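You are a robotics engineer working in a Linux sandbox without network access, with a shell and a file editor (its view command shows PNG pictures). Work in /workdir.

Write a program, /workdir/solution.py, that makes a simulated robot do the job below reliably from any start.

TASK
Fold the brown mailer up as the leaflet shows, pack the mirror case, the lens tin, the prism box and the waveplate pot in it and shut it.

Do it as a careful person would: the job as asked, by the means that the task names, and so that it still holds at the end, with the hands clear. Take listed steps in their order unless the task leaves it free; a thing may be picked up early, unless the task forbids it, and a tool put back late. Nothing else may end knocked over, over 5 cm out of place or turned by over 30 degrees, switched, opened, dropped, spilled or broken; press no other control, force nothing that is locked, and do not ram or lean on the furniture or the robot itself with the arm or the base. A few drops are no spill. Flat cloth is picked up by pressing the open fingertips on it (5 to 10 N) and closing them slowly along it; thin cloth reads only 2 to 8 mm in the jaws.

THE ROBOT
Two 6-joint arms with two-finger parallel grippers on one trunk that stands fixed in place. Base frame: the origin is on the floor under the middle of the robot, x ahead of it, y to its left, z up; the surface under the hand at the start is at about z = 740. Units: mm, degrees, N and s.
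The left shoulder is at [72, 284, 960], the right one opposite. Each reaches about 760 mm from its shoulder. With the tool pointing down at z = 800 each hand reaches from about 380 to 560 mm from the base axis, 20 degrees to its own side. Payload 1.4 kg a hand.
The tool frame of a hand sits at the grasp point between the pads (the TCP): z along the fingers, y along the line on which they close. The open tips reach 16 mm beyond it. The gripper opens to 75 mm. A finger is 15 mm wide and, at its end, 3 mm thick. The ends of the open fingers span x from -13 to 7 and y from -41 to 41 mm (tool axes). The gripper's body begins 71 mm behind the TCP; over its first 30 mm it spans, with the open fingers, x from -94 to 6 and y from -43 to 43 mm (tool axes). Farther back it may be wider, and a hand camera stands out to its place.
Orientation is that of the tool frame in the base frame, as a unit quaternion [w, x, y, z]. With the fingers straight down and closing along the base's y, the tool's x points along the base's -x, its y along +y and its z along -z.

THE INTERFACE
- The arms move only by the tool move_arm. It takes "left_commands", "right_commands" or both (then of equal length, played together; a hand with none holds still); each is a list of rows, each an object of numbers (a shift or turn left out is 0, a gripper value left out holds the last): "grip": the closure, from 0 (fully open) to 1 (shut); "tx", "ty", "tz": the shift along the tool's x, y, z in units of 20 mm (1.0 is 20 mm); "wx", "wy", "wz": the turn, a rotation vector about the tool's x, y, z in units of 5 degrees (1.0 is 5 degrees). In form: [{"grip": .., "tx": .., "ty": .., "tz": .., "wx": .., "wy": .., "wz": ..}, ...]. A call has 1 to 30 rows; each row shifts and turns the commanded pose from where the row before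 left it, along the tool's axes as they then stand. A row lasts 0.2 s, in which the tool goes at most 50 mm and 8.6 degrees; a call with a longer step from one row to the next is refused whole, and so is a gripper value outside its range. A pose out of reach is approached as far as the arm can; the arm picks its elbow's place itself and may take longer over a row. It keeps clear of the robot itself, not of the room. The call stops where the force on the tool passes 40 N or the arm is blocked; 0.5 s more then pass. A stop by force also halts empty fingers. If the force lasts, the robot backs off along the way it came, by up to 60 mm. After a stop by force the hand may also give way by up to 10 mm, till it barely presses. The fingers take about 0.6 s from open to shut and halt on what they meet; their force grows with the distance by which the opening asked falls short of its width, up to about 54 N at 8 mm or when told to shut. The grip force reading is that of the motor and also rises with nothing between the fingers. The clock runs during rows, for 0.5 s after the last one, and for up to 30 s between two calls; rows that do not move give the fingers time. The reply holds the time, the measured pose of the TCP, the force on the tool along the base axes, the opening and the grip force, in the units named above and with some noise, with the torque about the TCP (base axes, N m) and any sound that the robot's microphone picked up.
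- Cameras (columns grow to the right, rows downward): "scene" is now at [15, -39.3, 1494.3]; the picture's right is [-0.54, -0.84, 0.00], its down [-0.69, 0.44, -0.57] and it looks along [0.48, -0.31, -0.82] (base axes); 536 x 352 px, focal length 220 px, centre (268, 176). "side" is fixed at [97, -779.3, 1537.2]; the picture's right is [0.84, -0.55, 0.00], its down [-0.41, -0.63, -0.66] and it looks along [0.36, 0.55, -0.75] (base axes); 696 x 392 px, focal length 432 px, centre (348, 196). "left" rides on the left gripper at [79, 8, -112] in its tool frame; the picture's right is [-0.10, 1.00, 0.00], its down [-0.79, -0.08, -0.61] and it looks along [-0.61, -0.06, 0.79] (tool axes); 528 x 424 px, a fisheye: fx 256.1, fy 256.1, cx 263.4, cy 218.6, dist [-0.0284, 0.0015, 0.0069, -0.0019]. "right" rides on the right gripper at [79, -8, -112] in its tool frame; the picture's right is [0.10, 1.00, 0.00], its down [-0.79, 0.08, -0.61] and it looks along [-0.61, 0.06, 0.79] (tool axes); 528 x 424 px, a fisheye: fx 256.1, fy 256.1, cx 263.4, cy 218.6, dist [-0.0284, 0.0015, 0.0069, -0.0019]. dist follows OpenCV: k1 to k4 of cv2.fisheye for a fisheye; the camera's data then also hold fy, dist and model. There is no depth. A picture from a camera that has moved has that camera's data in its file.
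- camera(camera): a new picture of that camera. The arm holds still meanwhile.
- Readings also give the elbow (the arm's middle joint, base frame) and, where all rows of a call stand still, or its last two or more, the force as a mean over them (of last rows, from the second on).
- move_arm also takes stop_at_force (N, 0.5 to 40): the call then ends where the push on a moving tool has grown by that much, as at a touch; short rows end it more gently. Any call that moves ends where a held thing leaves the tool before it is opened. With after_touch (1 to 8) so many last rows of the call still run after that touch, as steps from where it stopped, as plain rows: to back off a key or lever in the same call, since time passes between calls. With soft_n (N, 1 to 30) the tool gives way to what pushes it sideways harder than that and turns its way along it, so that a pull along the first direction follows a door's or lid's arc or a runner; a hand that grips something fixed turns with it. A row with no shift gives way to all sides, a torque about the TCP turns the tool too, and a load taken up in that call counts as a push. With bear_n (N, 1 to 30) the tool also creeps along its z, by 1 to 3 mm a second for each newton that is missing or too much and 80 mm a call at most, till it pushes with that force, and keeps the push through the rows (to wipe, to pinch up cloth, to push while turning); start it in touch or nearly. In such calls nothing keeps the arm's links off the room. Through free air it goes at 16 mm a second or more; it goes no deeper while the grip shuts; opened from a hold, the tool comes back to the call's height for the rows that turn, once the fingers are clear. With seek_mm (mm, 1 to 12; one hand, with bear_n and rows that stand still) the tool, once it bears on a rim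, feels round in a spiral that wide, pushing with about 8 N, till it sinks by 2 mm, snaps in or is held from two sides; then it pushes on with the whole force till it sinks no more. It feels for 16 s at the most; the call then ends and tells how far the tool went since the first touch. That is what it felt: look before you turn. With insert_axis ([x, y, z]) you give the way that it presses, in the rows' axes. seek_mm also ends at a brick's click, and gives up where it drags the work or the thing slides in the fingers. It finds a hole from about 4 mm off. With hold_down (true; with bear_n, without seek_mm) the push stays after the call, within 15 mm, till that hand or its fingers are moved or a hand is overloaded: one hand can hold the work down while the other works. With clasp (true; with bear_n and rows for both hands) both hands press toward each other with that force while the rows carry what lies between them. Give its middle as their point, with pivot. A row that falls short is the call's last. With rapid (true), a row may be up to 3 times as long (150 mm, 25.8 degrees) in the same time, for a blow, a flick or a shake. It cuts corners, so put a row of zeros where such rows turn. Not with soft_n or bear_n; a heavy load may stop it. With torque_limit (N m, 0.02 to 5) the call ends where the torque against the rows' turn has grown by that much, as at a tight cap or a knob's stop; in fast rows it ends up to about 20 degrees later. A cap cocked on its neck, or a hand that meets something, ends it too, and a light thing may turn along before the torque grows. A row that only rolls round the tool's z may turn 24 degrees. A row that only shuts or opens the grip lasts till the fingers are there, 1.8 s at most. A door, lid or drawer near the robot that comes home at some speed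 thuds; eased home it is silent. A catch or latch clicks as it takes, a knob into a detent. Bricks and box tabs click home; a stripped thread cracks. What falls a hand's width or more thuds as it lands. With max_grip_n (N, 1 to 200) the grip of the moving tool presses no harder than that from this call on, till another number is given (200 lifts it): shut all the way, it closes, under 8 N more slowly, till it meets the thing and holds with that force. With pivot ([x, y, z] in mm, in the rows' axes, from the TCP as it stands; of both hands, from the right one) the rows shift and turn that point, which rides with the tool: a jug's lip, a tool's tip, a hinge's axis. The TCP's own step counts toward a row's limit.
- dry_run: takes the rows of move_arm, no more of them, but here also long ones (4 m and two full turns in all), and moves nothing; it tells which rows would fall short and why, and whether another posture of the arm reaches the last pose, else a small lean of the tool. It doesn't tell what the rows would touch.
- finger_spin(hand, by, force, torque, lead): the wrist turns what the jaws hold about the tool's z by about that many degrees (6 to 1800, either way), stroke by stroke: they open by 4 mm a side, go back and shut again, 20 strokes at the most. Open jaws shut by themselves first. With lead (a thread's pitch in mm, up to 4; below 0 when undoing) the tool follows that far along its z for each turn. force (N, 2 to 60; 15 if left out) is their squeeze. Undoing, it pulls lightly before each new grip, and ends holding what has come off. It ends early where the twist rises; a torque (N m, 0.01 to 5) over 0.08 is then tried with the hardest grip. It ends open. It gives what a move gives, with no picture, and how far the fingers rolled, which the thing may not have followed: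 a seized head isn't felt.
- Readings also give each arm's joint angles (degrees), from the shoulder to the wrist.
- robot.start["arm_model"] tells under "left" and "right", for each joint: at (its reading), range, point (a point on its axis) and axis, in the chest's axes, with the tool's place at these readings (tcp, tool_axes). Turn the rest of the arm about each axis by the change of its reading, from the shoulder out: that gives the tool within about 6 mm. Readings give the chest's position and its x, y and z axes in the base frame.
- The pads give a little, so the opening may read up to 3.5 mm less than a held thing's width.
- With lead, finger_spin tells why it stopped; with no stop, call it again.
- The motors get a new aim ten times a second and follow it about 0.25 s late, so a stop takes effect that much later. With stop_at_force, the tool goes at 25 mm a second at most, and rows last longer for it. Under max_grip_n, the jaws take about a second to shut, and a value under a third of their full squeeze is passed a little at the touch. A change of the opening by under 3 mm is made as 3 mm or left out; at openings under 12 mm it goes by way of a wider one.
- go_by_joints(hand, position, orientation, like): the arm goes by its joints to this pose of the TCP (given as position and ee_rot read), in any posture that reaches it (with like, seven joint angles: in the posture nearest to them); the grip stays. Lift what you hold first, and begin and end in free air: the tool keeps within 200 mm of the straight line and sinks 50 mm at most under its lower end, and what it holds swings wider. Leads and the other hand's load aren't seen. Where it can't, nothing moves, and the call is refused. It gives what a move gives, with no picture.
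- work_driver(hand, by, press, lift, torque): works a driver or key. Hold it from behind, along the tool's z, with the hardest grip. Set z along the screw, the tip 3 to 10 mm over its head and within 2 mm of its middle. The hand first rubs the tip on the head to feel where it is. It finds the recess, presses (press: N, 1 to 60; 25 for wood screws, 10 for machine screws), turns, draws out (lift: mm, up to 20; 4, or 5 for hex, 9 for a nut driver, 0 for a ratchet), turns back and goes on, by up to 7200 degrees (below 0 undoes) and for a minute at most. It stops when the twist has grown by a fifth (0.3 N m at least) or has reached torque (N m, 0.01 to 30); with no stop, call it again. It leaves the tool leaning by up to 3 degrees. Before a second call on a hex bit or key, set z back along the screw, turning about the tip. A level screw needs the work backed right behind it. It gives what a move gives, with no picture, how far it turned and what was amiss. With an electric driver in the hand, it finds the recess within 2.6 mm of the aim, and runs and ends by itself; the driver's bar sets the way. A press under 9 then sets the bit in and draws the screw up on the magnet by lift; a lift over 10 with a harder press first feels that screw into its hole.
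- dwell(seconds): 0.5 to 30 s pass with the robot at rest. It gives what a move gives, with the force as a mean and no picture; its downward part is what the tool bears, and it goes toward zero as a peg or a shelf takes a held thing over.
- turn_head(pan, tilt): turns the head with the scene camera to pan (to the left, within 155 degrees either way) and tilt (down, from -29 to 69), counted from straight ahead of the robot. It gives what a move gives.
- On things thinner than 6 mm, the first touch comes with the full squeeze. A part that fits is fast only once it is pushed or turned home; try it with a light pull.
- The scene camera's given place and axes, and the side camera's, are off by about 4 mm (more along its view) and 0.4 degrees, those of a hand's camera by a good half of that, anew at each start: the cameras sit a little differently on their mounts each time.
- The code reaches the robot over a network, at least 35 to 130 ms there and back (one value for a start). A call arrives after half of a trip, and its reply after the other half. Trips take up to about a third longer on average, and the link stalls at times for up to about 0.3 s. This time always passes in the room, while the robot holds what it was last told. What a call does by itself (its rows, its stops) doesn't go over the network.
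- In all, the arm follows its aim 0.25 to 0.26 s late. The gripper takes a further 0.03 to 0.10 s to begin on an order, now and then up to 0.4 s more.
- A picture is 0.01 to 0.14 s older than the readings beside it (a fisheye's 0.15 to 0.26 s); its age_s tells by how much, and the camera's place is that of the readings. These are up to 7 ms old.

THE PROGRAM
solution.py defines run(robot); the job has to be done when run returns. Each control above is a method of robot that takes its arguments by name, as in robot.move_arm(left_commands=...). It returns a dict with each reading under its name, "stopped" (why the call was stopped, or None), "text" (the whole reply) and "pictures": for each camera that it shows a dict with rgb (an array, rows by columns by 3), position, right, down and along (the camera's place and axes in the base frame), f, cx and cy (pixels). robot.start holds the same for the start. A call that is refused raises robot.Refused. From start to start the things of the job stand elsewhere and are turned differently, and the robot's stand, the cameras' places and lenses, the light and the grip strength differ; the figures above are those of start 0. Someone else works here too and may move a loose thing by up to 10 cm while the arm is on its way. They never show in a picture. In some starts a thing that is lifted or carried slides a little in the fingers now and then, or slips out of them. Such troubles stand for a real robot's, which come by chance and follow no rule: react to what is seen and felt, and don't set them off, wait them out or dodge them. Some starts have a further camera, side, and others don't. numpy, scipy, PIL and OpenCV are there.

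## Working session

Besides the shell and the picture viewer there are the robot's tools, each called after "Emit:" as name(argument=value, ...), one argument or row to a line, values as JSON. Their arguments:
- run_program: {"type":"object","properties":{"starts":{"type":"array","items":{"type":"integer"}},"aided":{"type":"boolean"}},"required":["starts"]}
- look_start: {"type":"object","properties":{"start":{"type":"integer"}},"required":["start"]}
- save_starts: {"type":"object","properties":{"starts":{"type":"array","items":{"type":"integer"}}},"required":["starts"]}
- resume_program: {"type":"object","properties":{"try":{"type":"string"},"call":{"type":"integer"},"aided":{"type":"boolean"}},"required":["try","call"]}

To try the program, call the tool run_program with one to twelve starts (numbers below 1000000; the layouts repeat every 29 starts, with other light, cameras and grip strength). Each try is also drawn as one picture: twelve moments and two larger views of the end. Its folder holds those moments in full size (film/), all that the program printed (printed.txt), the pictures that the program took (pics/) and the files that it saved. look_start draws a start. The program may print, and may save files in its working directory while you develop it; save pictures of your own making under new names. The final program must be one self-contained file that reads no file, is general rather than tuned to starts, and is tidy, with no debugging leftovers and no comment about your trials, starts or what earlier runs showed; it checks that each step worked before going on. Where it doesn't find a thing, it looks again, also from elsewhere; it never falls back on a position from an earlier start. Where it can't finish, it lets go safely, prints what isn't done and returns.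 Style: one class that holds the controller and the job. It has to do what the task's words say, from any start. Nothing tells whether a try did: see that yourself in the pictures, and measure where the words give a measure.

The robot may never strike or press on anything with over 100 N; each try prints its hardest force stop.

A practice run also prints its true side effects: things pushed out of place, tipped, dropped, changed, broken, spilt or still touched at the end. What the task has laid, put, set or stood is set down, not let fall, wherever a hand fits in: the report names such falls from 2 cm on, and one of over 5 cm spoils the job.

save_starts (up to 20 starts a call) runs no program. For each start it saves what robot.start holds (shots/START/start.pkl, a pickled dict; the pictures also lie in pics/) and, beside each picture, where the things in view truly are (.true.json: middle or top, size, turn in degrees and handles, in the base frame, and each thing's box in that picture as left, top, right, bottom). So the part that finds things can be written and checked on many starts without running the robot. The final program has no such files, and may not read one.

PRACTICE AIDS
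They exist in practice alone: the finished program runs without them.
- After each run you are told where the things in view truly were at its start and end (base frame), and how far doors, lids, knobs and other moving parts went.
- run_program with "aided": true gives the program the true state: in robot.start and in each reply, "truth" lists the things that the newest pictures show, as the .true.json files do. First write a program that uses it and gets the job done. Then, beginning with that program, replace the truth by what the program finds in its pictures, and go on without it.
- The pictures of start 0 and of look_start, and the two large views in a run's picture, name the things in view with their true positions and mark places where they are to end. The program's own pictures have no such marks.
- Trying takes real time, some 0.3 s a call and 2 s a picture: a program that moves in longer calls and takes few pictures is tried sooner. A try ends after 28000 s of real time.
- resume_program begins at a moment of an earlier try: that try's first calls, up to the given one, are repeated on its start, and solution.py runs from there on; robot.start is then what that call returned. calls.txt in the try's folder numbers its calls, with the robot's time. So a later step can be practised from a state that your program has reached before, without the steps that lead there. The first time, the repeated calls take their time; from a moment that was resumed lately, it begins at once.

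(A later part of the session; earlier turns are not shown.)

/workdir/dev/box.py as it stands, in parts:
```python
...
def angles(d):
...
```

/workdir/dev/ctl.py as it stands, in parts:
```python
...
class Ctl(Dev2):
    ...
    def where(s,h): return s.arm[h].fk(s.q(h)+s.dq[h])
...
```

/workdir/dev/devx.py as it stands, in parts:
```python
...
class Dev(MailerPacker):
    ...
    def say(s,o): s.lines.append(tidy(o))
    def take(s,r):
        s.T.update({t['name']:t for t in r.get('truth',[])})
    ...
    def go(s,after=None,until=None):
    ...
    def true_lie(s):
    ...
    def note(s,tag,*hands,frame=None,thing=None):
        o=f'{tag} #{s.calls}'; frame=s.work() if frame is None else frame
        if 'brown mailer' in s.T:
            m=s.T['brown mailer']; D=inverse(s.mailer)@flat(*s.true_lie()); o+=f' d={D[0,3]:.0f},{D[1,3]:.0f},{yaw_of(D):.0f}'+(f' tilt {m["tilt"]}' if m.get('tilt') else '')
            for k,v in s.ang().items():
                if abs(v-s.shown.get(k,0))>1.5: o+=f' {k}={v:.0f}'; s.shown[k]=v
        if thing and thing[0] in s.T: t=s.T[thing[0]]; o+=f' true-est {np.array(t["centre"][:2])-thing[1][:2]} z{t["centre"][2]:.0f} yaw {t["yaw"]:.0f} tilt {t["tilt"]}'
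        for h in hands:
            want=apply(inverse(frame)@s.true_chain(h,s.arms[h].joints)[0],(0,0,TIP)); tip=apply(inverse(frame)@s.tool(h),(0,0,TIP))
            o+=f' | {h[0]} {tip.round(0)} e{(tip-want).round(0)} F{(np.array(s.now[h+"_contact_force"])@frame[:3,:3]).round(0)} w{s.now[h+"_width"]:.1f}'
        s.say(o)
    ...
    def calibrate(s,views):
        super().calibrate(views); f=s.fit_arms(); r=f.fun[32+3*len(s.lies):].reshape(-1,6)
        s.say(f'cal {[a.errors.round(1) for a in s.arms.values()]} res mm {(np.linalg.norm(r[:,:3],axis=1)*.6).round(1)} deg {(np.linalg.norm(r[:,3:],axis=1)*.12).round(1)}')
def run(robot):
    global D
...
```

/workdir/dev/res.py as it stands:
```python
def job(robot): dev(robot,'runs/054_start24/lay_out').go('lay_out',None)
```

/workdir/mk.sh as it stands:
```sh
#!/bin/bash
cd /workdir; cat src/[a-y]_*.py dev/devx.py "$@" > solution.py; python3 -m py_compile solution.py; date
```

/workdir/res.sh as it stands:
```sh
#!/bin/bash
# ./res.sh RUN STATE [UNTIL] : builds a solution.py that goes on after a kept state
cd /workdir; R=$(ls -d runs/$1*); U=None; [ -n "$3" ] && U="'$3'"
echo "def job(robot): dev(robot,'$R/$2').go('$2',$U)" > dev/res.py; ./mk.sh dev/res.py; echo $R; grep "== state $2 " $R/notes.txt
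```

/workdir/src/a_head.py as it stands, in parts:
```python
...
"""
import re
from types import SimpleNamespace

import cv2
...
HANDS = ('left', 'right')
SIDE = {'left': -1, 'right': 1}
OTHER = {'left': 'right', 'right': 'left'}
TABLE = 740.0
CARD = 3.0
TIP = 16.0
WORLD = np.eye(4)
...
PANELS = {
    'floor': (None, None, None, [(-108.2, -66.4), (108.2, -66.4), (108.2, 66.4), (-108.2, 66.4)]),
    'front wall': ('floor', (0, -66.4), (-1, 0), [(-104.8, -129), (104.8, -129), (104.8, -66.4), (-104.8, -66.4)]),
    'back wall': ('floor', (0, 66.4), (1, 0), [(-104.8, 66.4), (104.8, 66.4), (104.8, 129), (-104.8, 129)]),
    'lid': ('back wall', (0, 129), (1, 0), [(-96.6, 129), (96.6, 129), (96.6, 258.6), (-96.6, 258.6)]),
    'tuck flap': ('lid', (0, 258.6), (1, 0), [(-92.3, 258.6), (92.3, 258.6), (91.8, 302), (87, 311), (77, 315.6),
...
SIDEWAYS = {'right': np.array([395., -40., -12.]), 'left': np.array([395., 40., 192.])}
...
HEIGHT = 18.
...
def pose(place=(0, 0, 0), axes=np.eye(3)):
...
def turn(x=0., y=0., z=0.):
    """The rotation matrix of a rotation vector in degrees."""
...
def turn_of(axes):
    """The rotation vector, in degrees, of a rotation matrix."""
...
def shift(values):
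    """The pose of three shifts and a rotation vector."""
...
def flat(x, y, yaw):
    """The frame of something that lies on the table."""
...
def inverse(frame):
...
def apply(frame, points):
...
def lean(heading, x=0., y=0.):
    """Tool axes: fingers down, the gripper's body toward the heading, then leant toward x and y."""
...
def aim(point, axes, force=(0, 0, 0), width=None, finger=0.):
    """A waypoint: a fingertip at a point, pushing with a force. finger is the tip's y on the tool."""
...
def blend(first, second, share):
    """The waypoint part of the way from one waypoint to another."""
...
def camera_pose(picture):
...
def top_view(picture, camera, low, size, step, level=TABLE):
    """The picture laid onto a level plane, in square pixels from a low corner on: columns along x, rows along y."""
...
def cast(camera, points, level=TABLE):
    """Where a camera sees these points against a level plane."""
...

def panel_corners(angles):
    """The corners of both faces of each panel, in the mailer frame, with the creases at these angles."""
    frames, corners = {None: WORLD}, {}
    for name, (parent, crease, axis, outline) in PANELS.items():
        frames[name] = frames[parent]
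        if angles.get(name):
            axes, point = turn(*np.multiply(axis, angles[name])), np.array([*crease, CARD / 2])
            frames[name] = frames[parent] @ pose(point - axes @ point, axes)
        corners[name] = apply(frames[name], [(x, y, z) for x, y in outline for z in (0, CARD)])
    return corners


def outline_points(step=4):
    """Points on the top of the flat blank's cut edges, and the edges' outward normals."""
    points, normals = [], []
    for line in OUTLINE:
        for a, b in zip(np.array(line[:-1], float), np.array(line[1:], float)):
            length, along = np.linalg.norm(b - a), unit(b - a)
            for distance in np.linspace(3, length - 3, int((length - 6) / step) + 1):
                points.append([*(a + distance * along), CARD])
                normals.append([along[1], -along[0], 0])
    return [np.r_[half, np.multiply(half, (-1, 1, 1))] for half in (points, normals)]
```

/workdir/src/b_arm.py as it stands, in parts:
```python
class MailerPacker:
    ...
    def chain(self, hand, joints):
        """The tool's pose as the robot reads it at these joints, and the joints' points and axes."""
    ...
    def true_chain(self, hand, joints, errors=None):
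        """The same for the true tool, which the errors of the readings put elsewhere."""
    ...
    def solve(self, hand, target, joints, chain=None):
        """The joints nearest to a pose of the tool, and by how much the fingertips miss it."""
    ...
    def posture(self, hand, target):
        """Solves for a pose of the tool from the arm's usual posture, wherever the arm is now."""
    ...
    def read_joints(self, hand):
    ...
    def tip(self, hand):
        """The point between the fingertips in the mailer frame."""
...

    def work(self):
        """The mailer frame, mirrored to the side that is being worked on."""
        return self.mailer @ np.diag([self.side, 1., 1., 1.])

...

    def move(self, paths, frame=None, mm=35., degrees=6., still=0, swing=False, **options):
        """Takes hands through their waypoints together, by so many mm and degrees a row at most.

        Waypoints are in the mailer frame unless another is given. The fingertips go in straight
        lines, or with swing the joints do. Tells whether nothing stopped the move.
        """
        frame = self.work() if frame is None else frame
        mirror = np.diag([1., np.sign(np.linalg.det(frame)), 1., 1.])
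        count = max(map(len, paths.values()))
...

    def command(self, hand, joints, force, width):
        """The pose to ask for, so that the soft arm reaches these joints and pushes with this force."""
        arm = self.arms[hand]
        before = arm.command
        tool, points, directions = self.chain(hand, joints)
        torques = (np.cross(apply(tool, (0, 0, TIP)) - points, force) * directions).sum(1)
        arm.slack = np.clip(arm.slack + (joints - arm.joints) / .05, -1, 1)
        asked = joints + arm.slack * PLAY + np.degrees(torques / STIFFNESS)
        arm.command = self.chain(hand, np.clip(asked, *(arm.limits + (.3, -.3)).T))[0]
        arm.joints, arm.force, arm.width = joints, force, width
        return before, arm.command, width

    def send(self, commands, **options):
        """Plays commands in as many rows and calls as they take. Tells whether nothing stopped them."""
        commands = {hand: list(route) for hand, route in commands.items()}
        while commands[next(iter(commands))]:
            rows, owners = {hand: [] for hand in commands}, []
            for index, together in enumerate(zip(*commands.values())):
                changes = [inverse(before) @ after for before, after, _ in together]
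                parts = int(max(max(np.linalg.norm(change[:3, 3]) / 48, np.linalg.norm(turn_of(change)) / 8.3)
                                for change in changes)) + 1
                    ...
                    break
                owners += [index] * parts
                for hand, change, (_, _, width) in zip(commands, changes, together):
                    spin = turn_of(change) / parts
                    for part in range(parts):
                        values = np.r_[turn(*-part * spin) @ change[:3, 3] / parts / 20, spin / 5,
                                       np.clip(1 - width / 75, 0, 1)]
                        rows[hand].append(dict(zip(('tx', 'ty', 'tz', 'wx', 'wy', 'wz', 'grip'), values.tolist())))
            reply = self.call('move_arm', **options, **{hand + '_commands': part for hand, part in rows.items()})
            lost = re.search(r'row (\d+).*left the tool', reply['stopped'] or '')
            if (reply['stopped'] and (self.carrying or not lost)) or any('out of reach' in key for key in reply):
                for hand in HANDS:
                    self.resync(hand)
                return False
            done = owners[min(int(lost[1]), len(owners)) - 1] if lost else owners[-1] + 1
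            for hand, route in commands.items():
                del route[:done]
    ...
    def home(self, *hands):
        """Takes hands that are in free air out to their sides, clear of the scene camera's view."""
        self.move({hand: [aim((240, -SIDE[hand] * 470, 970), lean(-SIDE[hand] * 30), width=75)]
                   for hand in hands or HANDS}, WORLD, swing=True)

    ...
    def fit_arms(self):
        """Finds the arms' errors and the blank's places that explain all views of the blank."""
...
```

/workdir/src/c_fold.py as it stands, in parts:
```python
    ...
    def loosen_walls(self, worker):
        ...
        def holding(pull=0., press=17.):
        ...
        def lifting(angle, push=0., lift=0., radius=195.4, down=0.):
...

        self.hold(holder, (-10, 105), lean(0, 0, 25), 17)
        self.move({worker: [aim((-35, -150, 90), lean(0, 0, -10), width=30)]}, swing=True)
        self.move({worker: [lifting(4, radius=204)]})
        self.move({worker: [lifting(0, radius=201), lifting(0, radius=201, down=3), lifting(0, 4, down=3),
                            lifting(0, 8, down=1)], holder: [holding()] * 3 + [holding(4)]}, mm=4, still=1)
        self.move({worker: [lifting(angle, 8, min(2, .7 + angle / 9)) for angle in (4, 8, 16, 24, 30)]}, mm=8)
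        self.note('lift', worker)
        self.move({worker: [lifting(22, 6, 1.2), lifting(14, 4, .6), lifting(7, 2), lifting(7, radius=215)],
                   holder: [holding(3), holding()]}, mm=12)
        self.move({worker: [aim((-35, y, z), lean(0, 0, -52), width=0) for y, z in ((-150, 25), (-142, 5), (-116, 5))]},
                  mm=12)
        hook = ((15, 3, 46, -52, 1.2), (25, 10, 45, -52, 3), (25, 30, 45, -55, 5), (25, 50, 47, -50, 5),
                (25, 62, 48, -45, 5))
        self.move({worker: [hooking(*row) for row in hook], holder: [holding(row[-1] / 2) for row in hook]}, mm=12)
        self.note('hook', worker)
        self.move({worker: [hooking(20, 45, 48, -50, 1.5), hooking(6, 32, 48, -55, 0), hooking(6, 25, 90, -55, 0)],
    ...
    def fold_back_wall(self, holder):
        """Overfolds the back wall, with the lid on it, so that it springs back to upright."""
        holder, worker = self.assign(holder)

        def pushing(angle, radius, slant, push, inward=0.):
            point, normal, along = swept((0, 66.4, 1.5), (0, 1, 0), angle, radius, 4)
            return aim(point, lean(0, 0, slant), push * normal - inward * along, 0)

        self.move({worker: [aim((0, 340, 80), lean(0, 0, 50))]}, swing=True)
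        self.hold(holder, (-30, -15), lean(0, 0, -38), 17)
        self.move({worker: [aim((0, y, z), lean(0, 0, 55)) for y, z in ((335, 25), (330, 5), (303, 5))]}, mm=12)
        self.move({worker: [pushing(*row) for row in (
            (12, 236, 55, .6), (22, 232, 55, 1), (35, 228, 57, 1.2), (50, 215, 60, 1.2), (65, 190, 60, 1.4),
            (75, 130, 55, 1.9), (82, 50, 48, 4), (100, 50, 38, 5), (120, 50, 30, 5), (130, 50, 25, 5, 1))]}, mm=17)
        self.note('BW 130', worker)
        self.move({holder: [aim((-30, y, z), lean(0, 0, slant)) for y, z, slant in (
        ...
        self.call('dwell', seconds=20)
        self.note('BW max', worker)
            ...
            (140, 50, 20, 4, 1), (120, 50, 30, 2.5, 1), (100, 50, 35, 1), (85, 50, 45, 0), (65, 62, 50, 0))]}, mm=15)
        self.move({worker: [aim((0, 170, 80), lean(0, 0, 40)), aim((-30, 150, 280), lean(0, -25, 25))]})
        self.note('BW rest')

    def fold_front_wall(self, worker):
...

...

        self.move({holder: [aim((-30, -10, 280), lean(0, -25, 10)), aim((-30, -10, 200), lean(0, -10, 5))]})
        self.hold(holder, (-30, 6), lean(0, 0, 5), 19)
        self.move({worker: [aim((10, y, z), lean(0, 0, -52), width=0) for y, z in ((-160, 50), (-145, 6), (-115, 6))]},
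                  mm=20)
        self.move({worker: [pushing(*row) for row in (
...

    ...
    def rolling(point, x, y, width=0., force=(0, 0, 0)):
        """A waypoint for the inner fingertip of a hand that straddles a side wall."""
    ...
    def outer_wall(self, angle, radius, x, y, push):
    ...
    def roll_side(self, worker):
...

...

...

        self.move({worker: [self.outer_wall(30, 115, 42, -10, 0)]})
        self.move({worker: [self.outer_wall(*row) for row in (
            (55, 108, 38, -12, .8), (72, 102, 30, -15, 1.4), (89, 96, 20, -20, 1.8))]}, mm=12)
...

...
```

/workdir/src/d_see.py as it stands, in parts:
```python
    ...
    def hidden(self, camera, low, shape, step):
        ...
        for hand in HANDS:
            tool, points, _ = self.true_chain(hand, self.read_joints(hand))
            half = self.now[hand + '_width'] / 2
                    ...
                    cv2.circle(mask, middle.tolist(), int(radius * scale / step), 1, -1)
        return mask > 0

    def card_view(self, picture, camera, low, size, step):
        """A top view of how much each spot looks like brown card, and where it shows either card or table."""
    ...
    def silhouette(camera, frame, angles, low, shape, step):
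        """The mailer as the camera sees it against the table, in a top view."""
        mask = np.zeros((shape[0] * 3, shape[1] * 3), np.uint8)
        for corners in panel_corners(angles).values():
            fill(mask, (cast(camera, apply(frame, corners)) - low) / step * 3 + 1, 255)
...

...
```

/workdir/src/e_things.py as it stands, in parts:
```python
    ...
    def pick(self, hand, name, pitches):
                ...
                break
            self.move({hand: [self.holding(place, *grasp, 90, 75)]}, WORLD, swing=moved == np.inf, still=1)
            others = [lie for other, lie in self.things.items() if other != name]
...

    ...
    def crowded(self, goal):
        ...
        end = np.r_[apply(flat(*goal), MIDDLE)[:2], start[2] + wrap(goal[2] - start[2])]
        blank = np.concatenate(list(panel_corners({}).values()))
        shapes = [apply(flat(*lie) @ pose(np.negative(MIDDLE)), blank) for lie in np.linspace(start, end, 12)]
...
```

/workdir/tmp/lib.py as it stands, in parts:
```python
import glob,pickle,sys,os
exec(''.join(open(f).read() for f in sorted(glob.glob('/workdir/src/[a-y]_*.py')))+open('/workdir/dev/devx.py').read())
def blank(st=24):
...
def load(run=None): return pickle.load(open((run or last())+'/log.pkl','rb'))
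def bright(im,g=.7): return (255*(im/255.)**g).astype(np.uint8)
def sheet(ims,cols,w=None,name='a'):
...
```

```bash
cd /workdir && cat tmp/loc.py; cat > tmp/f.py <<'E'
"""python3 tmp/f.py [run] call ... : top views with truth (green) and fit (red) outlines"""
exec(open('/workdir/tmp/lib.py').read())
a=sys.argv[1:]; run=glob.glob(f'/workdir/runs/{a.pop(0)[1:]}*')[0] if a[0][0]=='r' else None
L=load(run); s=blank(); ims=[]
for c in map(int,a):
    i=[k for k,e in enumerate(L) if e['call']==c][0]; e=L[i]; n=L[min(i+1,len(L)-1)]; p=e['reply']['pictures']['scene']
    s.now=e['now']; s.clutter=e['clutter']; s.things=e['things']
    for h in HANDS: s.arms[h].errors=e['errors'][h]
    cam=camera_pose(p)@shift(e['eye']); step=1.5; low=e['mailer'][:2,3]+60*e['mailer'][:2,1]-330
    im=top_view(p,cam,low,(660,660),step); im=bright(np.clip(im,0,255)).copy(); card,seen=s.card_view(p,cam,low,(660,660),step)
    cv=np.dstack([card*255*seen,card*255*seen,np.where(seen,card*255,120)]).astype(np.uint8)
    for I in (im,cv):
        m=s.silhouette(cam,n['mailer'],n['angles'],low,card.shape,step)>.5
        cv2.drawContours(I,cv2.findContours(m.astype(np.uint8),cv2.RETR_LIST,1)[0],-1,(255,0,0),1)
        ims.append(np.ascontiguousarray(I.transpose(1,0,2)[::-1,::-1]))
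sheet(ims,4 if len(ims)>2 else 2,w=380 if len(ims)>2 else 560)
E
python3 tmp/f.py 134 147 158 159
```

```text
exec(open('/workdir/tmp/lay.py').read().split("if __name__")[0])
LONG={v:k.replace('lid wing','wing') for k,v in SHORT.items()}; SH={v:k for k,v in LONG.items()}
def tang(T): return {k.replace('lid wing','wing'):T['brown mailer '+k]['now'] for k in SHORT if 'brown mailer '+k in T}
def overlay(s,p,cam):
    low=s.mailer[:2,3]-300; card,seen=s.card_view(p,cam,low,(700,600),2.); m=s.silhouette(cam,s.mailer,s.angles,low,card.shape,2.)
    return (np.dstack([card,m*.5,~seen*.5])*255).astype(np.uint8)
```

View /workdir/tmp/a.png

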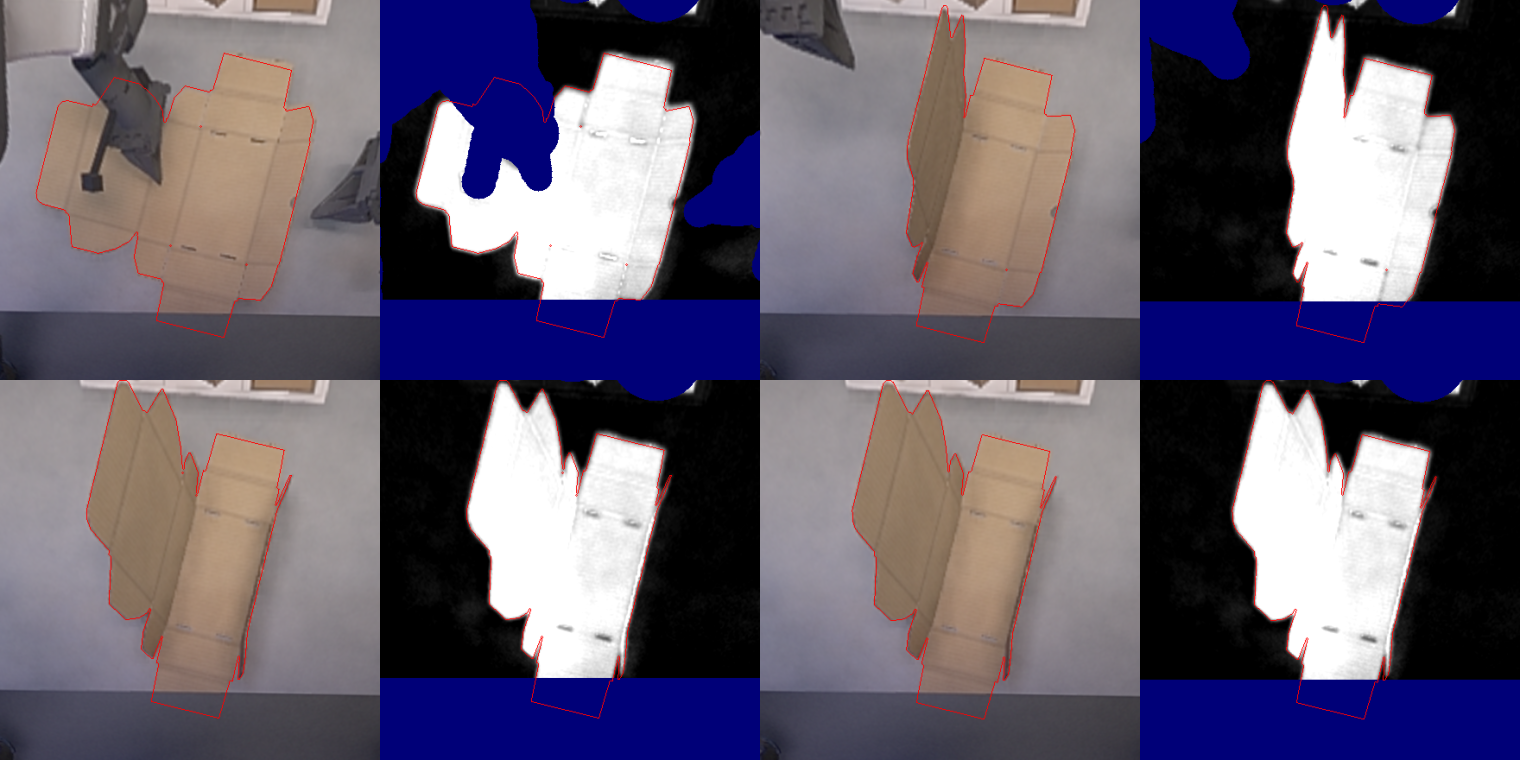

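```bash
cd /workdir && python3 - <<'E'
import re
def sub(p,a,b,n=1):
    t=open(p).read(); assert a in t,(p,a); open(p,'w').write(t.replace(a,b) if n==0 else t.replace(a,b,n))
p='src/a_head.py'; t=open(p).read()
i=t.index('def panel_corners'); j=t.index('def outline_points')
t=t[:i]+'''def panel_frames(angles):
    """Where each panel of the flat blank has got to, in the mailer frame, with the creases at these angles."""
    frames = {}
    for name, (parent, crease, axis, _) in PANELS.items():
        frames[name] = frames.get(parent, WORLD)
        if angles.get(name):
            axes, point = turn(*np.multiply(axis, angles[name])), np.array([*crease, CARD / 2])
            frames[name] = frames[parent] @ pose(point - axes @ point, axes)
    return frames


def panel_corners(angles):
    """The corners of both faces of each panel."""
    return [apply(frame, [(x, y, z) for x, y in PANELS[name][3] for z in (0, CARD)])
            for name, frame in panel_frames(angles).items()]


def panel_distances(angles, points):
    """How far points are from the nearest panel."""
    distances = []
    for name, frame in panel_frames(angles).items():
        local, outline = apply(inverse(frame), points), np.array(PANELS[name][3])
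        distances.append(np.linalg.norm(local - np.clip(local, (*outline.min(0), 0), (*outline.max(0), CARD)), axis=-1))
    return np.min(distances, 0)


'''+t[j:]
t=t.replace("import re\n","import re\nfrom itertools import product\n")
open(p,'w').write(t)
sub('src/d_see.py','in panel_corners(angles).values():','in panel_corners(angles):')
sub('src/e_things.py','np.concatenate(list(panel_corners({}).values()))','np.concatenate(panel_corners({}))')
p='src/d_see.py'; t=open(p).read()
i=t.index("            tool, points, _ = self.true_chain(hand, self.read_joints(hand))"); j=t.index("        return mask > 0")
t=t[:i]+'''            for *point, radius in self.spheres(hand, self.read_joints(hand)):
                scale = (camera[2, 3] - TABLE) / (camera[2, 3] - point[2])
                middle = ((cast(camera, np.array(point)) - low) / step).round().astype(int)
                cv2.circle(mask, middle.tolist(), int((radius + 12) * scale / step), 1, -1)
'''+t[j:]
open(p,'w').write(t)
p='src/b_arm.py'; t=open(p).read()
i=t.index("    def move(self, paths"); j=t.index("    def command(self")
t=t[:i]+'''    def in_base(self, point, frame=None):
        """A waypoint of a frame, by default the mailer's, in the base frame."""
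        frame = self.work() if frame is None else frame
        mirror = np.diag([1., np.sign(np.linalg.det(frame)), 1., 1.])
        return SimpleNamespace(pose=frame @ point.pose @ mirror, force=frame[:3, :3] @ point.force, width=point.width)

    def move(self, paths, frame=None, mm=35., degrees=6., still=0):
        """Takes hands through their waypoints together, in straight lines, by so many mm and degrees a row at most.

        Waypoints are in the mailer frame unless another is given. Tells whether nothing stopped the move.
        """
        count = max(map(len, paths.values()))
        routes = {}
        for hand, path in paths.items():
            arm = self.arms[hand]
            routes[hand] = route = [SimpleNamespace(pose=self.true_chain(hand, arm.joints)[0], force=arm.force, width=arm.width)]
            for point in path + path[-1:] * (count - len(path)):
                route.append(self.in_base(point, frame))
                route[-1].width = route[-2].width if point.width is None else point.width
        steps = {hand: [(self.arms[hand].joints,)] for hand in paths}
        for leg in range(count):
            legs = {hand: route[leg:leg + 2] for hand, route in routes.items()}
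            size = max(max(np.linalg.norm(b.pose[:3, 3] - a.pose[:3, 3]) / mm, np.linalg.norm(b.force - a.force) / 3,
                           np.linalg.norm(turn_of(inverse(a.pose) @ b.pose)) / degrees) for a, b in legs.values())
            for hand, (a, b) in legs.items():
                for share in np.linspace(0, 1, int(size - 1e-3) + 2)[1:]:
                    step = blend(a, b, share)
                    joints, miss = self.solve(hand, step.pose, steps[hand][-1][0])
                    if miss > 6:
                        raise RuntimeError(f'the {hand} hand cannot reach {step.pose[:3, 3].round()}')
                    steps[hand].append((joints, step.force, step.width))
        return self.send({hand: [self.command(hand, *step) for step in route[1:] + route[-1:] * still]
                          for hand, route in steps.items()})

    def spheres(self, hand, joints):
        """Spheres [x, y, z, radius] that together hold an arm at these joints."""
        tool, points, directions = self.true_chain(hand, joints)
        half = self.arms[hand].width / 2
        housing = points[4] + 64 * directions[4] * np.sign(directions[4] @ (points[4] - points[5]))
        wrist, palm, camera, bracket, *fingers = apply(tool, [
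            (-44, 0, -200), (-44, 0, -95), (84, 0, -116), (0, 0, -120),
            (-30, -half - 10, -60), (-30, half + 10, -60), (0, -half, 8), (0, half, 8)])
        links = [(points[1], 42, points[2], 42), (points[2], 42, points[3], 42), (points[3], 42, housing, 40),
                 (points[4], 40, points[5], 42), (points[5], 42, palm, 52), (camera, 22, bracket, 12),
                 (fingers[0], 36, fingers[2], 10), (fingers[1], 36, fingers[3], 10)]
        return np.concatenate([np.linspace((*a, first), (*b, second), 7) for a, first, b, second in links])

    def clearance(self, hand, postures, obstacle):
        """How far an arm keeps from the mailer, the things on the table and some spheres, in each of these postures."""
        spheres = np.array([self.spheres(hand, joints) for joints in postures])
        points = spheres[..., :3]
        apart = (np.linalg.norm(points[:, :, None] - obstacle[:, :3], axis=-1) - obstacle[:, 3]).min(-1)
        card = panel_distances(self.angles, apply(inverse(self.mailer), points))
        return (np.min([apart, card, points[..., 2] - TABLE - HEIGHT], 0) - spheres[..., 3]).min(1)

    def swing(self, goals, frame=None, still=0):
        """Takes hands by their joints to a waypoint each, and lifts the arms on the way as far as they need it."""
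        routes, widths = {}, {}
        for hand, goal in goals.items():
            goal, start = self.in_base(goal, frame), self.arms[hand].joints
            end, miss = self.posture(hand, goal.pose)
            if miss > 6:
                raise RuntimeError(f'the {hand} hand cannot reach {goal.pose[:3, 3].round()}')
            other = self.spheres(OTHER[hand], self.arms[OTHER[hand]].joints)
            wanted, tried = min(25, self.clearance(hand, [start, end], other).min() - 3), []
            for lifts in sorted(product(range(0, 37, 12), repeat=2), key=sum):
                corners = [start, *(np.array([start, end]) - np.outer(lifts, np.eye(6)[1])), end]
                route = np.concatenate([np.linspace(a, b, int(np.ceil(np.abs(b - a).max() / 5)) + 1)[1:]
                                        for a, b in zip(corners, corners[1:])] + [[end]])
                tried.append((self.clearance(hand, route, other).min(), route))
                if tried[-1][0] >= wanted:
                    break
            gap, routes[hand] = max(tried, key=lambda entry: entry[0])
            widths[hand] = self.arms[hand].width if goal.width is None else goal.width
            self.remark(gap < 8, f'swing {hand} gap {gap:.0f} wanted {wanted:.0f} lifts {lifts}')
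        rows = max(map(len, routes.values())) + still
        return self.send({hand: [self.command(hand, route[min(row, len(route) - 1)], np.zeros(3), widths[hand])
                                 for row in range(rows)] for hand, route in routes.items()})

'''+t[j:]
t=t.replace("def send(self, commands, **options):","def send(self, commands):").replace("self.call('move_arm', **options, **{","self.call('move_arm', **{")
t=t.replace("""        self.move({hand: [aim((240, -SIDE[hand] * 470, 970), lean(-SIDE[hand] * 30), width=75)]
                   for hand in hands or HANDS}, WORLD, swing=True)""","""        self.swing({hand: aim((240, -SIDE[hand] * 470, 970), lean(-SIDE[hand] * 30), width=75)
                    for hand in hands or HANDS}, WORLD)""")
open(p,'w').write(t)
for p in ('src/c_fold.py','src/e_things.py','src/f_job.py'):
    t=open(p).read()
    t=re.sub(r"self\.move\(\{(\w+): \[(.*)\]\}, swing=True\)",r"self.swing({\1: \2})",t)
    t=re.sub(r"self\.move\(\{(\w+): \[(.*)\]( for .*)?\}, WORLD, swing=True(, still=2)?\)",r"self.swing({\1: \2\3}, WORLD\4)",t)
    open(p,'w').write(t)
sub('src/e_things.py',"self.move({hand: [self.holding(place, *grasp, 90, 75)]}, WORLD, swing=moved == np.inf, still=1)","self.swing({hand: self.holding(place, *grasp, 90, 75)}, WORLD, still=1)")
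sub('src/c_fold.py',"""        self.move({holder: [aim((-30, -10, 280), lean(0, -25, 10)), aim((-30, -10, 200), lean(0, -10, 5))]})
""","")
sub('src/c_fold.py',"""        self.move({worker: [aim((0, 170, 80), lean(0, 0, 40)), aim((-30, 150, 280), lean(0, -25, 25))]})""","""        self.move({worker: [aim((0, 190, 80), lean(0, 0, 40))]})""")
sub('src/c_fold.py',"""        self.move({worker: [aim((10, y, z), lean(0, 0, -52), width=0) for y, z in ((-160, 50), (-145, 6), (-115, 6))]},
                  mm=20)""","""        self.swing({worker: aim((10, -165, 70), lean(0, 0, -52), width=0)})
        self.move({worker: [aim((10, y, 6), lean(0, 0, -52)) for y in (-145, -115)]}, mm=20)""")
t=open('src/c_fold.py').read()
i=t.index("        self.swing({worker: aim((-35, -150, 90)"); j=t.index("        self.move({worker: [lifting(22, 6, 1.2)")
t=t[:i]+'''        for push in (8, 9, 10, 11):
            self.swing({worker: aim((-35, -150, 70), lean(0, 0, -10), width=30)})
            self.move({worker: [lifting(4, radius=204)]})
            self.move({worker: [lifting(0, radius=201), lifting(0, radius=201, down=3), lifting(0, 4, down=3),
                                lifting(0, push, down=1)], holder: [holding()] * 3 + [holding(4)]}, mm=4, still=1)
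            self.note('edge', worker)
            for angle in (4, 8, 16, 24, 28):
                self.move({worker: [lifting(angle, push, min(2, .7 + angle / 9))]}, mm=8)
                self.note('lift', worker)
                if self.miss(worker)[1] > 20:
                    break
            else:
                break
            self.move({worker: [lifting(angle + 8)], holder: [holding()]})
        else:
            raise RuntimeError('the front edge slips off the fingertip')
'''+t[j:]
open('src/c_fold.py','w').write(t)
sub('src/b_arm.py','''    def work(self):''','''    def miss(self, hand):
        """How far the fingertips are from their last waypoint, in the mailer frame."""
        wanted = self.true_chain(hand, self.arms[hand].joints)[0]
        return self.tip(hand) - apply(inverse(self.work()) @ wanted, (0, 0, TIP))

    def work(self):''')
sub('dev/devx.py',"    def take(s,r):","    def remark(s,c,o):\n        if c: s.say('  ! '+o)\n    def take(s,r):")
E
grep -n "swing" src/*.py | cut -c1-170; cat > tmp/dry.py <<'E'
"""runs the folding steps offline on a perfect robot: reach and swing clearances. args: first hand"""
exec(open('/workdir/tmp/lib.py').read())
import time
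class Dry(Dev):
    def call(s,name,**kw):
        s.calls+=1
        for h,a in s.arms.items():
            T=s.chain(h,a.joints)[0]; x,y,z,w=Rotation.from_matrix(T[:3,:3]).as_quat()
            s.now={**s.now,h+'_position':T[:3,3],h+'_ee_rot':[w,x,y,z],h+'_joint angles':np.insert(a.joints,2,0),h+'_width':max(a.width,2)}
        s.heard+='click'; return {'stopped':None}
    def tool(s,h): return s.true_chain(h,s.arms[h].joints)[0]
    def locate(s,**k): pass
    def note(s,*a,**k): pass
    def remark(s,c,o):
        if c or '-v' in sys.argv: print('   ',s.calls,sys._getframe(2).f_code.co_name,o)
    def keep(s,n): print(n,s.calls)
    def pack(s): pass
for first in HANDS:
    class R: start=pickle.load(open('/workdir/shots/24/start.pkl','rb'))
    s=Dry(R); s.first=first; s.mailer=flat(*SIDEWAYS[first]); s.home(); t=time.time()
    try: s.go('lay_out')
    except RuntimeError as e:
        import traceback; print('ABORT',e,[f'{f.name}:{f.lineno}' for f in traceback.extract_tb(e.__traceback__)])
    print(first,'time',time.time()-t)
E
python3 tmp/dry.py
```

```text
src/b_arm.py:186:    def swing(self, goals, frame=None, still=0):
src/b_arm.py:205:            self.remark(gap < 8, f'swing {hand} gap {gap:.0f} wanted {wanted:.0f} lifts {lifts}')
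src/b_arm.py:288:        self.swing({hand: aim((240, -SIDE[hand] * 470, 970), lean(-SIDE[hand] * 30), width=75)
src/c_fold.py:11:        self.swing({hand: aim((*point, 120), axes, width=0)})
src/c_fold.py:30:        self.swing({hand: self.pinching(120, width=44, y=-72)})
src/c_fold.py:43:        self.swing({hand: aim((SIDE[hand] * self.side * 230, -60, 150), lean(90))})
src/c_fold.py:76:            self.swing({worker: aim((-35, -150, 70), lean(0, 0, -10), width=30)})
src/c_fold.py:112:        self.swing({worker: aim((0, 340, 80), lean(0, 0, 50))})
src/c_fold.py:137:        self.swing({worker: aim((10, -165, 70), lean(0, 0, -52), width=0)})
src/c_fold.py:155:        self.swing({worker: aim((215, 60, 110), lean(50, 36, 5), width=0)})
src/c_fold.py:184:        self.swing({worker: self.rolling((275, -15, 70), 52, -5)})
src/c_fold.py:248:        self.swing({holder: aim((-150, -40, 130), lean(90, -30, -5), width=0)})
src/c_fold.py:259:        self.swing({worker: aim((215, 20, 120), lean(65, 45, 0), width=0)})
src/c_fold.py:277:        self.swing({worker: aim((200, 0, 250), lean(130, 40, 0), width=60)})
src/c_fold.py:300:        self.swing({worker: aim((200, 60, 280), lean(150, 40, 0), width=75)})
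src/c_fold.py:313:        self.swing({worker: pressing(-40, 160)})
src/e_things.py:48:            self.swing({hand: aim((330, -SIDE[hand] * 130, 1050), lean(0)) for hand in HANDS}, WORLD)
src/e_things.py:85:            self.swing({hand: self.holding(place, *grasp, 90, 75)}, WORLD, still=1)
src/f_job.py:12:                self.swing({hand: aim(point, lean(heading, ahead, out * outward), width=75)}, WORLD, still=2)
src/f_job.py:50:        self.swing({hand: touching(hand, track[0], 90) for hand, track in tracks.items()}, WORLD)
loosen 18
stand_back_wall 30
stand_front_wall 40
turn_mailer 47
tuck_ears 73
raise_sides 97
roll_first 107
roll_second 131
fold_wings 152
fold_flap 164
pack 164
shut 184
left time 2.8208353519439697
loosen 18
stand_back_wall 30
stand_front_wall 40
turn_mailer 47
tuck_ears 73
raise_sides 97
roll_first 107
roll_second 131
fold_wings 152
fold_flap 164
pack 164
shut 184
right time 2.6985747814178467
```

```bash
cd /workdir && ./res.sh 054 lay_out
```

```text
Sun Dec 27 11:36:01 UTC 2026
runs/054_start24
```

Emit:
resume_program(
  try="054_start24",
  call=120,
  aided=true,
)

```text
start 24: the program ran to its end; ended at 605 s after 139 calls; force stops 0; side effects: wj mailer front is still touched; picture: runs/056_start24/film.png
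truly, at the start (base frame, mm): brown mailer middle [378.0, -29.0, 741.0], turned -79.0 degrees; mirror case middle [577.0, 299.0, 749.0], turned -42.0 degrees; brown mailer inside top [382.0, -28.0, 743.0], turned -79.0 degrees; lens tin middle [486.0, 336.0, 749.0], turned 67.0 degrees; prism box middle [292.0, -280.0, 749.0], turned 128.0 degrees; waveplate pot middle [483.0, -475.0, 749.0], turned -160.0 degrees; brown mailer left outer wall middle [351.0, 108.0, 741.0], turned to 0.0 degrees (shut 90.0, open 0.0); brown mailer left wall top middle [345.0, 143.0, 741.0], turned to 0.0 degrees (shut 90.0, open 0.0); brown mailer right front ear middle [308.0, -180.0, 741.0], turned to -0.0 degrees (shut 90.0, open 0.0); brown mailer left front ear middle [257.0, 85.0, 741.0], turned to -0.0 degrees (shut 90.0, open 0.0); brown mailer left inner wall middle [338.0, 176.0, 741.0], turned to 0.0 degrees (shut 90.0, open 0.0); brown mailer front wall middle [282.0, -48.0, 741.0], turned to 0.0 degrees (shut 90.0, open 0.0); brown mailer right outer wall middle [404.0, -167.0, 741.0], turned to 0.0 degrees (shut 90.0, open 0.0); brown mailer right wall top middle [411.0, -201.0, 741.0], turned to 0.0 degrees (shut 90.0, open 0.0); brown mailer left back ear middle [447.0, 122.0, 741.0], turned to 0.0 degrees (shut 90.0, open 0.0); brown mailer right inner wall middle [417.0, -235.0, 741.0], turned to 0.0 degrees (shut 90.0, open 0.0)
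truly, at the end (base frame, mm): brown mailer middle [405.0, -15.0, 742.0], turned -92.0 degrees; mirror case middle [488.0, 426.0, 749.0], turned 16.0 degrees; brown mailer inside top [409.0, -15.0, 743.0], turned -92.0 degrees; lens tin middle [397.0, 433.0, 749.0], turned 83.0 degrees; brown mailer right front ear middle [365.0, -119.0, 772.0], turned to 89.6 degrees (shut 90.0, open 0.0); brown mailer front wall middle [338.0, -13.0, 773.0], turned to 89.2 degrees (shut 90.0, open 0.0); brown mailer right inner wall middle [402.0, -117.0, 774.0], turned to 97.4 degrees (shut 90.0, open 0.0); brown mailer right wall top middle [402.0, -120.0, 805.0], turned to 81.9 degrees (shut 90.0, open 0.0); brown mailer right outer wall middle [402.0, -124.0, 773.0], turned to 89.6 degrees (shut 90.0, open 0.0); brown mailer right back ear middle [439.0, -121.0, 773.0], turned to 89.6 degrees (shut 90.0, open 0.0); brown mailer back wall middle [473.0, -17.0, 773.0], turned to 88.1 degrees (shut 90.0, open 0.0); brown mailer left inner wall middle [412.0, 187.0, 774.0], turned to 14.0 degrees (shut 90.0, open 0.0); brown mailer right lid wing middle [470.0, -138.0, 871.0], turned to 1.4 degrees (shut 90.0, open 0.0); brown mailer lid middle [475.0, -17.0, 869.0], turned to 0.9 degrees (shut 90.0, open 0.0); brown mailer left wall top middle [411.0, 158.0, 756.0], turned to 5.1 degrees (shut 90.0, open 0.0); brown mailer left front ear middle [371.0, 96.0, 772.0], turned to 80.5 degrees (shut 90.0, open 0.0)
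truly, parts that move: brown mailer left outer wall turns from 90 (shut) to 0 (open) degrees: 0 at the start, -0.1 to 85.1 on the way, 12.7 at the end; brown mailer left wall top turns from 90 (shut) to 0 (open) degrees: 0 at the start, -1.3 to 6.3 on the way, 5.1 at the end; brown mailer right front ear turns from 90 (shut) to 0 (open) degrees: -0 at the start, -23.4 to 149.5 on the way, 89.6 at the end; brown mailer left front ear turns from 90 (shut) to 0 (open) degrees: -0 at the start, -23.4 to 154 on the way, 80.5 at the end; brown mailer left inner wall turns from 90 (shut) to 0 (open) degrees: 0 at the start, -0.2 to 14 on the way, 14 at the end; brown mailer front wall turns from 90 (shut) to 0 (open) degrees: 0 at the start, 0 to 144.8 on the way, 89.2 at the end; brown mailer right outer wall turns from 90 (shut) to 0 (open) degrees: 0 at the start, 0 to 90 on the way, 89.6 at the end; brown mailer right wall top turns from 90 (shut) to 0 (open) degrees: 0 at the start, 0 to 98.2 on the way, 81.9 at the end
ABORT #257 RuntimeError('the left wall has not clicked home') go:1561 roll_second:1481 roll:1473
```

```bash
cd /workdir && cat $(ls -d runs/* | tail -1)/notes.txt
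```

```text
edge #126 d=9,6,1 | r [-36 -116 4] e[-1 -1 0] F[-1 -9 1] w30.9
lift #127 d=9,6,1 tilt 4 BW=4 | r [-36 -115 16] e[-1 -2 -1] F[0 -9 -1] w31.2
lift #128 d=9,6,1 tilt 7 FW=2 BW=7 | r [-36 -114 31] e[-1 -2 1] F[-1 -8 -1] w30.9
lift #129 d=10,8,1 tilt 14 FW=6 BW=14 | r [-36 -108 57] e[-1 -2 1] F[0 -10 0] w31.2
lift #130 d=9,11,1 tilt 23 BW=22 | r [-35 -98 83] e[0 0 2] F[-2 -9 2] w31.2
lift #131 d=10,12,1 tilt 26 FW=8 BW=25 | r [-35 -92 93] e[0 -1 1] F[-1 -10 2] w30.9
hook #134 d=9,13,1 tilt 26 FW=47 | r [-39 -68 100] e[-4 -8 -6] F[0 -7 -2] w0.0
 fit 0.87 b1.2 FW~32(20) BW~0(8) #138 d=4,6,0 tilt 7 FW=20 BW=8
== state loosen call 138
BW 130 #145 d=4,6,0 BW=127 LID=-7 | l [1 28 52] e[1 -10 10] F[-3 5 5] w0.0
BW max #148 d=4,6,0 BW=146 LID=0 LBE=-25 RBE=-25 | l [1 13 38] e[1 -11 10] F[-1 1 9] w0.0
BW rest #150 d=4,4,0 BW=86 LBE=-11 RBE=-11
 fit 0.93 b-0.7 FW~20(20) BW~87(86) LID~0(0) #151 d=9,6,0
== state stand_back_wall call 151
FW max #158 d=9,7,0 FW=145 LFE=-23 RFE=-23 | r [9 -26 33] e[-1 -5 1] F[-1 -7 9] w0.0 | l [-30 3 6] e[0 -3 1] F[0 -1 21] w0.0
FW rest #160 d=9,7,0 FW=86 LFE=-10
 fit 0.91 b-1.0 FW~85(86) BW~87(86) LID~0(0) #162 d=9,5,0
== state stand_front_wall call 162
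 fit 0.90 b-1.1 FW~85(86) BW~87(86) LID~0(0) #163 d=9,5,1
pinch #166 d=9,8,1 BW=85 RFE=-10 | l [-70 -66 35] e[-2 1 0] F[0 0 1] w2.1
 fit 0.89 b-0.8 FW~85(88) BW~86(85) #168 d=9,5,1 FW=88
 fit 0.92 b-0.5 FW~85(90) BW~82(81) #172 d=-5,10,0 FW=90 BW=81
== state turn_mailer call 172
back ear #176 d=-5,9,0 BW=76 RBE=150 | r [66 43 29] e[-4 6 3] F[0 0 0] w0.0
front ear #180 d=-5,9,0 RFE=150 RBE=89 | r [70 -41 26] e[-2 -6 0] F[0 1 1] w0.0
 fit 0.92 b-0.4 FW~85(87) BW~76(75) LID~-1(0) #186 d=-4,10,0 FW=87 RFE=89
pinch #189 d=-5,11,0 FW=89 | r [-66 -65 32] e[2 2 -3] F[1 1 0] w2.1
 fit 0.91 b-0.3 FW~85(89) BW~76(75) #191 d=-6,9,0
back ear #195 d=-6,9,1 LBE=148 | l [67 43 31] e[-3 6 5] F[0 -1 2] w0.0
front ear #199 d=-6,9,1 LFE=154 LBE=88 | l [70 -44 26] e[-1 -8 0] F[1 0 1] w0.0
== state tuck_ears call 200
under #203 d=-6,9,1 tilt 13 FW=77 LFE=92 | l [233 -17 4] e[0 -2 -2] F[1 1 0] w0.0 | r [-67 -65 61] e[1 -2 -1] F[1 1 -1] w2.1
down #204 d=-7,12,0 FW=89 LO=9 LT=5 LI=4 | l [230 -11 22] e[1 -1 -1] F[1 -1 -1] w0.0 | r [-61 -65 33] e[7 2 -2] F[1 0 15] w2.1
O up #205 d=-7,12,0 LO=85 LT=6 | l [113 -10 108] e[-3 0 2] F[1 1 0] w0.0
 fit 0.92 b-0.1 FW~85(87) BW~76(75) LID~-0(0) #211 d=-5,11,0 FW=87 LO=39 LT=1 LI=1
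pinch #214 d=-4,10,0 FW=89 | l [-67 -66 35] e[1 1 1] F[1 0 2] w2.4
 fit 0.91 b-0.5 FW~85(89) BW~75(75) #216 d=-5,10,0
under #219 d=-3,10,0 tilt 12 FW=77 | r [231 -14 4] e[-2 1 -2] F[1 1 -1] w0.0 | l [-65 -64 63] e[3 -1 1] F[0 0 -2] w2.4
down #220 d=-3,11,1 FW=88 RO=9 RT=4 RI=4 | r [228 -9 21] e[0 1 -2] F[1 0 -2] w0.0 | l [-61 -65 37] e[7 2 2] F[2 1 18] w2.4
O up #221 d=-3,12,1 RO=86 RT=6 RI=6 | r [112 -8 107] e[-4 2 1] F[2 -1 0] w0.0
nudge #224 d=-3,12,1 tilt 1 RO=40 RT=1 RI=1 RW=3 | r [127 70 111] e[-1 0 -1] F[1 3 -1] w0.0
 fit 0.91 b-0.9 BW~89(75) LO~36(39) RO~41(40) #227 d=-6,10,1 RW=2
== state raise_sides call 227
T #230 d=-6,10,1 RO=84 RT=92 RI=14 | r [100 -4 54] e[-2 -2 -1] F[-1 1 5] w55.8
I #231 d=-6,10,1 RO=89 RT=98 RI=50 | r [87 -1 19] e[-6 2 6] F[0 -2 2] w40.5
pinch #233 d=-6,10,1 RT=70 RI=110 | r [103 0 20] e[-2 3 3] F[0 2 0] w9.0
 >> 234 heard: click, click
drag #234 d=-6,10,1 RT=82 RI=98 | r [101 2 11] e[-4 5 3] F[-1 1 17] w9.3
== state roll_first call 237
 fit 0.90 b-0.2 FW~90(89) BW~90(88) LID~0(1) #242 d=-6,8,1 BW=88
pinch #245 d=-6,11,1 | r [-67 -65 34] e[1 2 -1] F[0 0 2] w2.1
 fit 0.88 b-0.4 FW~90(89) BW~91(88) #247 d=-6,8,0
T #250 d=5,12,-3 LO=29 LT=5 LI=14 | l [111 -17 42] e[10 -16 -14] F[0 0 1] w56.1
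I #251 d=5,12,-3 LO=25 | l [94 -7 14] e[1 -4 1] F[1 -1 1] w42.3
pinch #253 d=5,12,-3 LFE=88 LO=29 | l [102 -4 17] e[-3 -1 0] F[-1 0 -1] w8.7
drag #254 d=5,12,-3 LFE=81 LO=0 | l [103 -8 7] e[-2 -5 -1] F[0 1 18] w8.7
ABORT #257 RuntimeError('the left wall has not clicked home') go:1561 roll_second:1481 roll:1473
end #259 d=5,12,-3 LO=13
```

```bash
cd /workdir && cat > tmp/ed.py <<'E'
import re
def sub(p,a,b,n=1):
    p='/workdir/'+p; t=open(p).read(); assert a in t,(p,a); open(p,'w').write(t.replace(a,b) if n==0 else t.replace(a,b,n))
def between(p,a,b,new):
    p='/workdir/'+p; t=open(p).read(); i=t.index(a); j=t.index(b,i) if b else len(t); open(p,'w').write(t[:i]+new+t[j:])
E
python3 - <<'E'
exec(open('/workdir/tmp/ed.py').read())
sub('src/c_fold.py',"""        self.move({worker: [self.outer_wall(30, 115, 42, -10, 0)]})
""","""        self.swing({worker: self.rolling((275, -15, 80), 48, -8)})
        self.move({worker: [self.outer_wall(15, 150, 48, -8, 0), self.outer_wall(24, 115, 46, -10, 0)]})
""")
sub('dev/devx.py',"D=inverse(s.mailer)@flat(*s.true_lie());","D=inverse(s.mailer)@s.gauge@flat(*s.true_lie());")
sub('dev/devx.py',"    side=1\n","    side=1; gauge=np.eye(4)\n")
sub('dev/devx.py',"        super().calibrate(views); f=s.fit_arms();","        super().calibrate(views); f=s.fit_arms()\n        if 'brown mailer' in s.T: s.gauge=s.mailer@inverse(flat(*s.true_lie()))\n       ")
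sub('dev/devx.py',"""np.array(t["centre"][:2])-thing[1][:2]""","""apply(s.gauge,t["centre"])[:2]-thing[1][:2]""")
import pickle,numpy as np
exec(open('/workdir/tmp/lib.py').read())
for n in glob.glob('/workdir/runs/056_start24/*.pkl'):
    if 'log' in n: continue
    d=pickle.load(open(n,'rb')); d['gauge']=flat(380,-40,-14.6)@inverse(flat(390,-36,-14)); pickle.dump(d,open(n,'wb'))
E
./res.sh 056 roll_first
```

```text
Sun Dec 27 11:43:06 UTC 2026
runs/056_start24
== state roll_first call 237
```

Emit:
resume_program(
  try="056_start24",
  call=237,
  aided=true,
)

```text
start 24: the program ran to its end; ended at 882 s after 153 calls; force stops 0; side effects: none; picture: runs/057_start24/film.png
truly, at the start (base frame, mm): brown mailer middle [378.0, -29.0, 741.0], turned -79.0 degrees; mirror case middle [577.0, 299.0, 749.0], turned -42.0 degrees; brown mailer inside top [382.0, -28.0, 743.0], turned -79.0 degrees; lens tin middle [486.0, 336.0, 749.0], turned 67.0 degrees; prism box middle [292.0, -280.0, 749.0], turned 128.0 degrees; waveplate pot middle [483.0, -475.0, 749.0], turned -160.0 degrees; brown mailer left outer wall middle [351.0, 108.0, 741.0], turned to 0.0 degrees (shut 90.0, open 0.0); brown mailer left wall top middle [345.0, 143.0, 741.0], turned to 0.0 degrees (shut 90.0, open 0.0); brown mailer right front ear middle [308.0, -180.0, 741.0], turned to -0.0 degrees (shut 90.0, open 0.0); brown mailer left front ear middle [257.0, 85.0, 741.0], turned to -0.0 degrees (shut 90.0, open 0.0); brown mailer left inner wall middle [338.0, 176.0, 741.0], turned to 0.0 degrees (shut 90.0, open 0.0); brown mailer front wall middle [282.0, -48.0, 741.0], turned to 0.0 degrees (shut 90.0, open 0.0); brown mailer right outer wall middle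 [404.0, -167.0, 741.0], turned to 0.0 degrees (shut 90.0, open 0.0); brown mailer right wall top middle [411.0, -201.0, 741.0], turned to 0.0 degrees (shut 90.0, open 0.0); brown mailer left back ear middle [447.0, 122.0, 741.0], turned to 0.0 degrees (shut 90.0, open 0.0); brown mailer right inner wall middle [417.0, -235.0, 741.0], turned to 0.0 degrees (shut 90.0, open 0.0)
truly, at the end (base frame, mm): brown mailer middle [394.0, 1.0, 741.0], turned -87.0 degrees; mirror case middle [363.0, -40.0, 752.0], turned 0.0 degrees; lens tin middle [362.0, 39.0, 752.0], turned 64.0 degrees; waveplate pot middle [483.0, -475.0, 749.0], turned -160.0 degrees; brown mailer right wall top middle [401.0, -104.0, 805.0], turned to 82.1 degrees (shut 90.0, open 0.0); brown mailer left wall top middle [388.0, 106.0, 805.0], turned to 80.5 degrees (shut 90.0, open 0.0); brown mailer left front ear middle [351.0, 104.0, 772.0], turned to 89.6 degrees (shut 90.0, open 0.0); brown mailer right outer wall middle [401.0, -107.0, 773.0], turned to 89.6 degrees (shut 90.0, open 0.0); brown mailer left outer wall middle [388.0, 110.0, 773.0], turned to 89.6 degrees (shut 90.0, open 0.0); brown mailer right inner wall middle [400.0, -100.0, 774.0], turned to 97.2 degrees (shut 90.0, open 0.0); brown mailer left inner wall middle [388.0, 103.0, 775.0], turned to 98.7 degrees (shut 90.0, open 0.0)
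truly, parts that move: brown mailer left outer wall turns from 90 (shut) to 0 (open) degrees: 0 at the start, -0.1 to 90.4 on the way, 89.6 at the end; brown mailer left wall top turns from 90 (shut) to 0 (open) degrees: 0 at the start, -1.3 to 98.2 on the way, 80.5 at the end; brown mailer right front ear turns from 90 (shut) to 0 (open) degrees: -0 at the start, -23.4 to 149.5 on the way, 89.6 at the end; brown mailer left front ear turns from 90 (shut) to 0 (open) degrees: -0 at the start, -23.4 to 154 on the way, 89.6 at the end; brown mailer left inner wall turns from 90 (shut) to 0 (open) degrees: 0 at the start, -0.2 to 109.8 on the way, 98.7 at the end; brown mailer front wall turns from 90 (shut) to 0 (open) degrees: 0 at the start, 0 to 144.8 on the way, 89.5 at the end; brown mailer right outer wall turns from 90 (shut) to 0 (open) degrees: 0 at the start, 0 to 90 on the way, 89.6 at the end; brown mailer right wall top turns from 90 (shut) to 0 (open) degrees: 0 at the start, 0 to 98.2 on the way, 82.1 at the end
DONE 390
```

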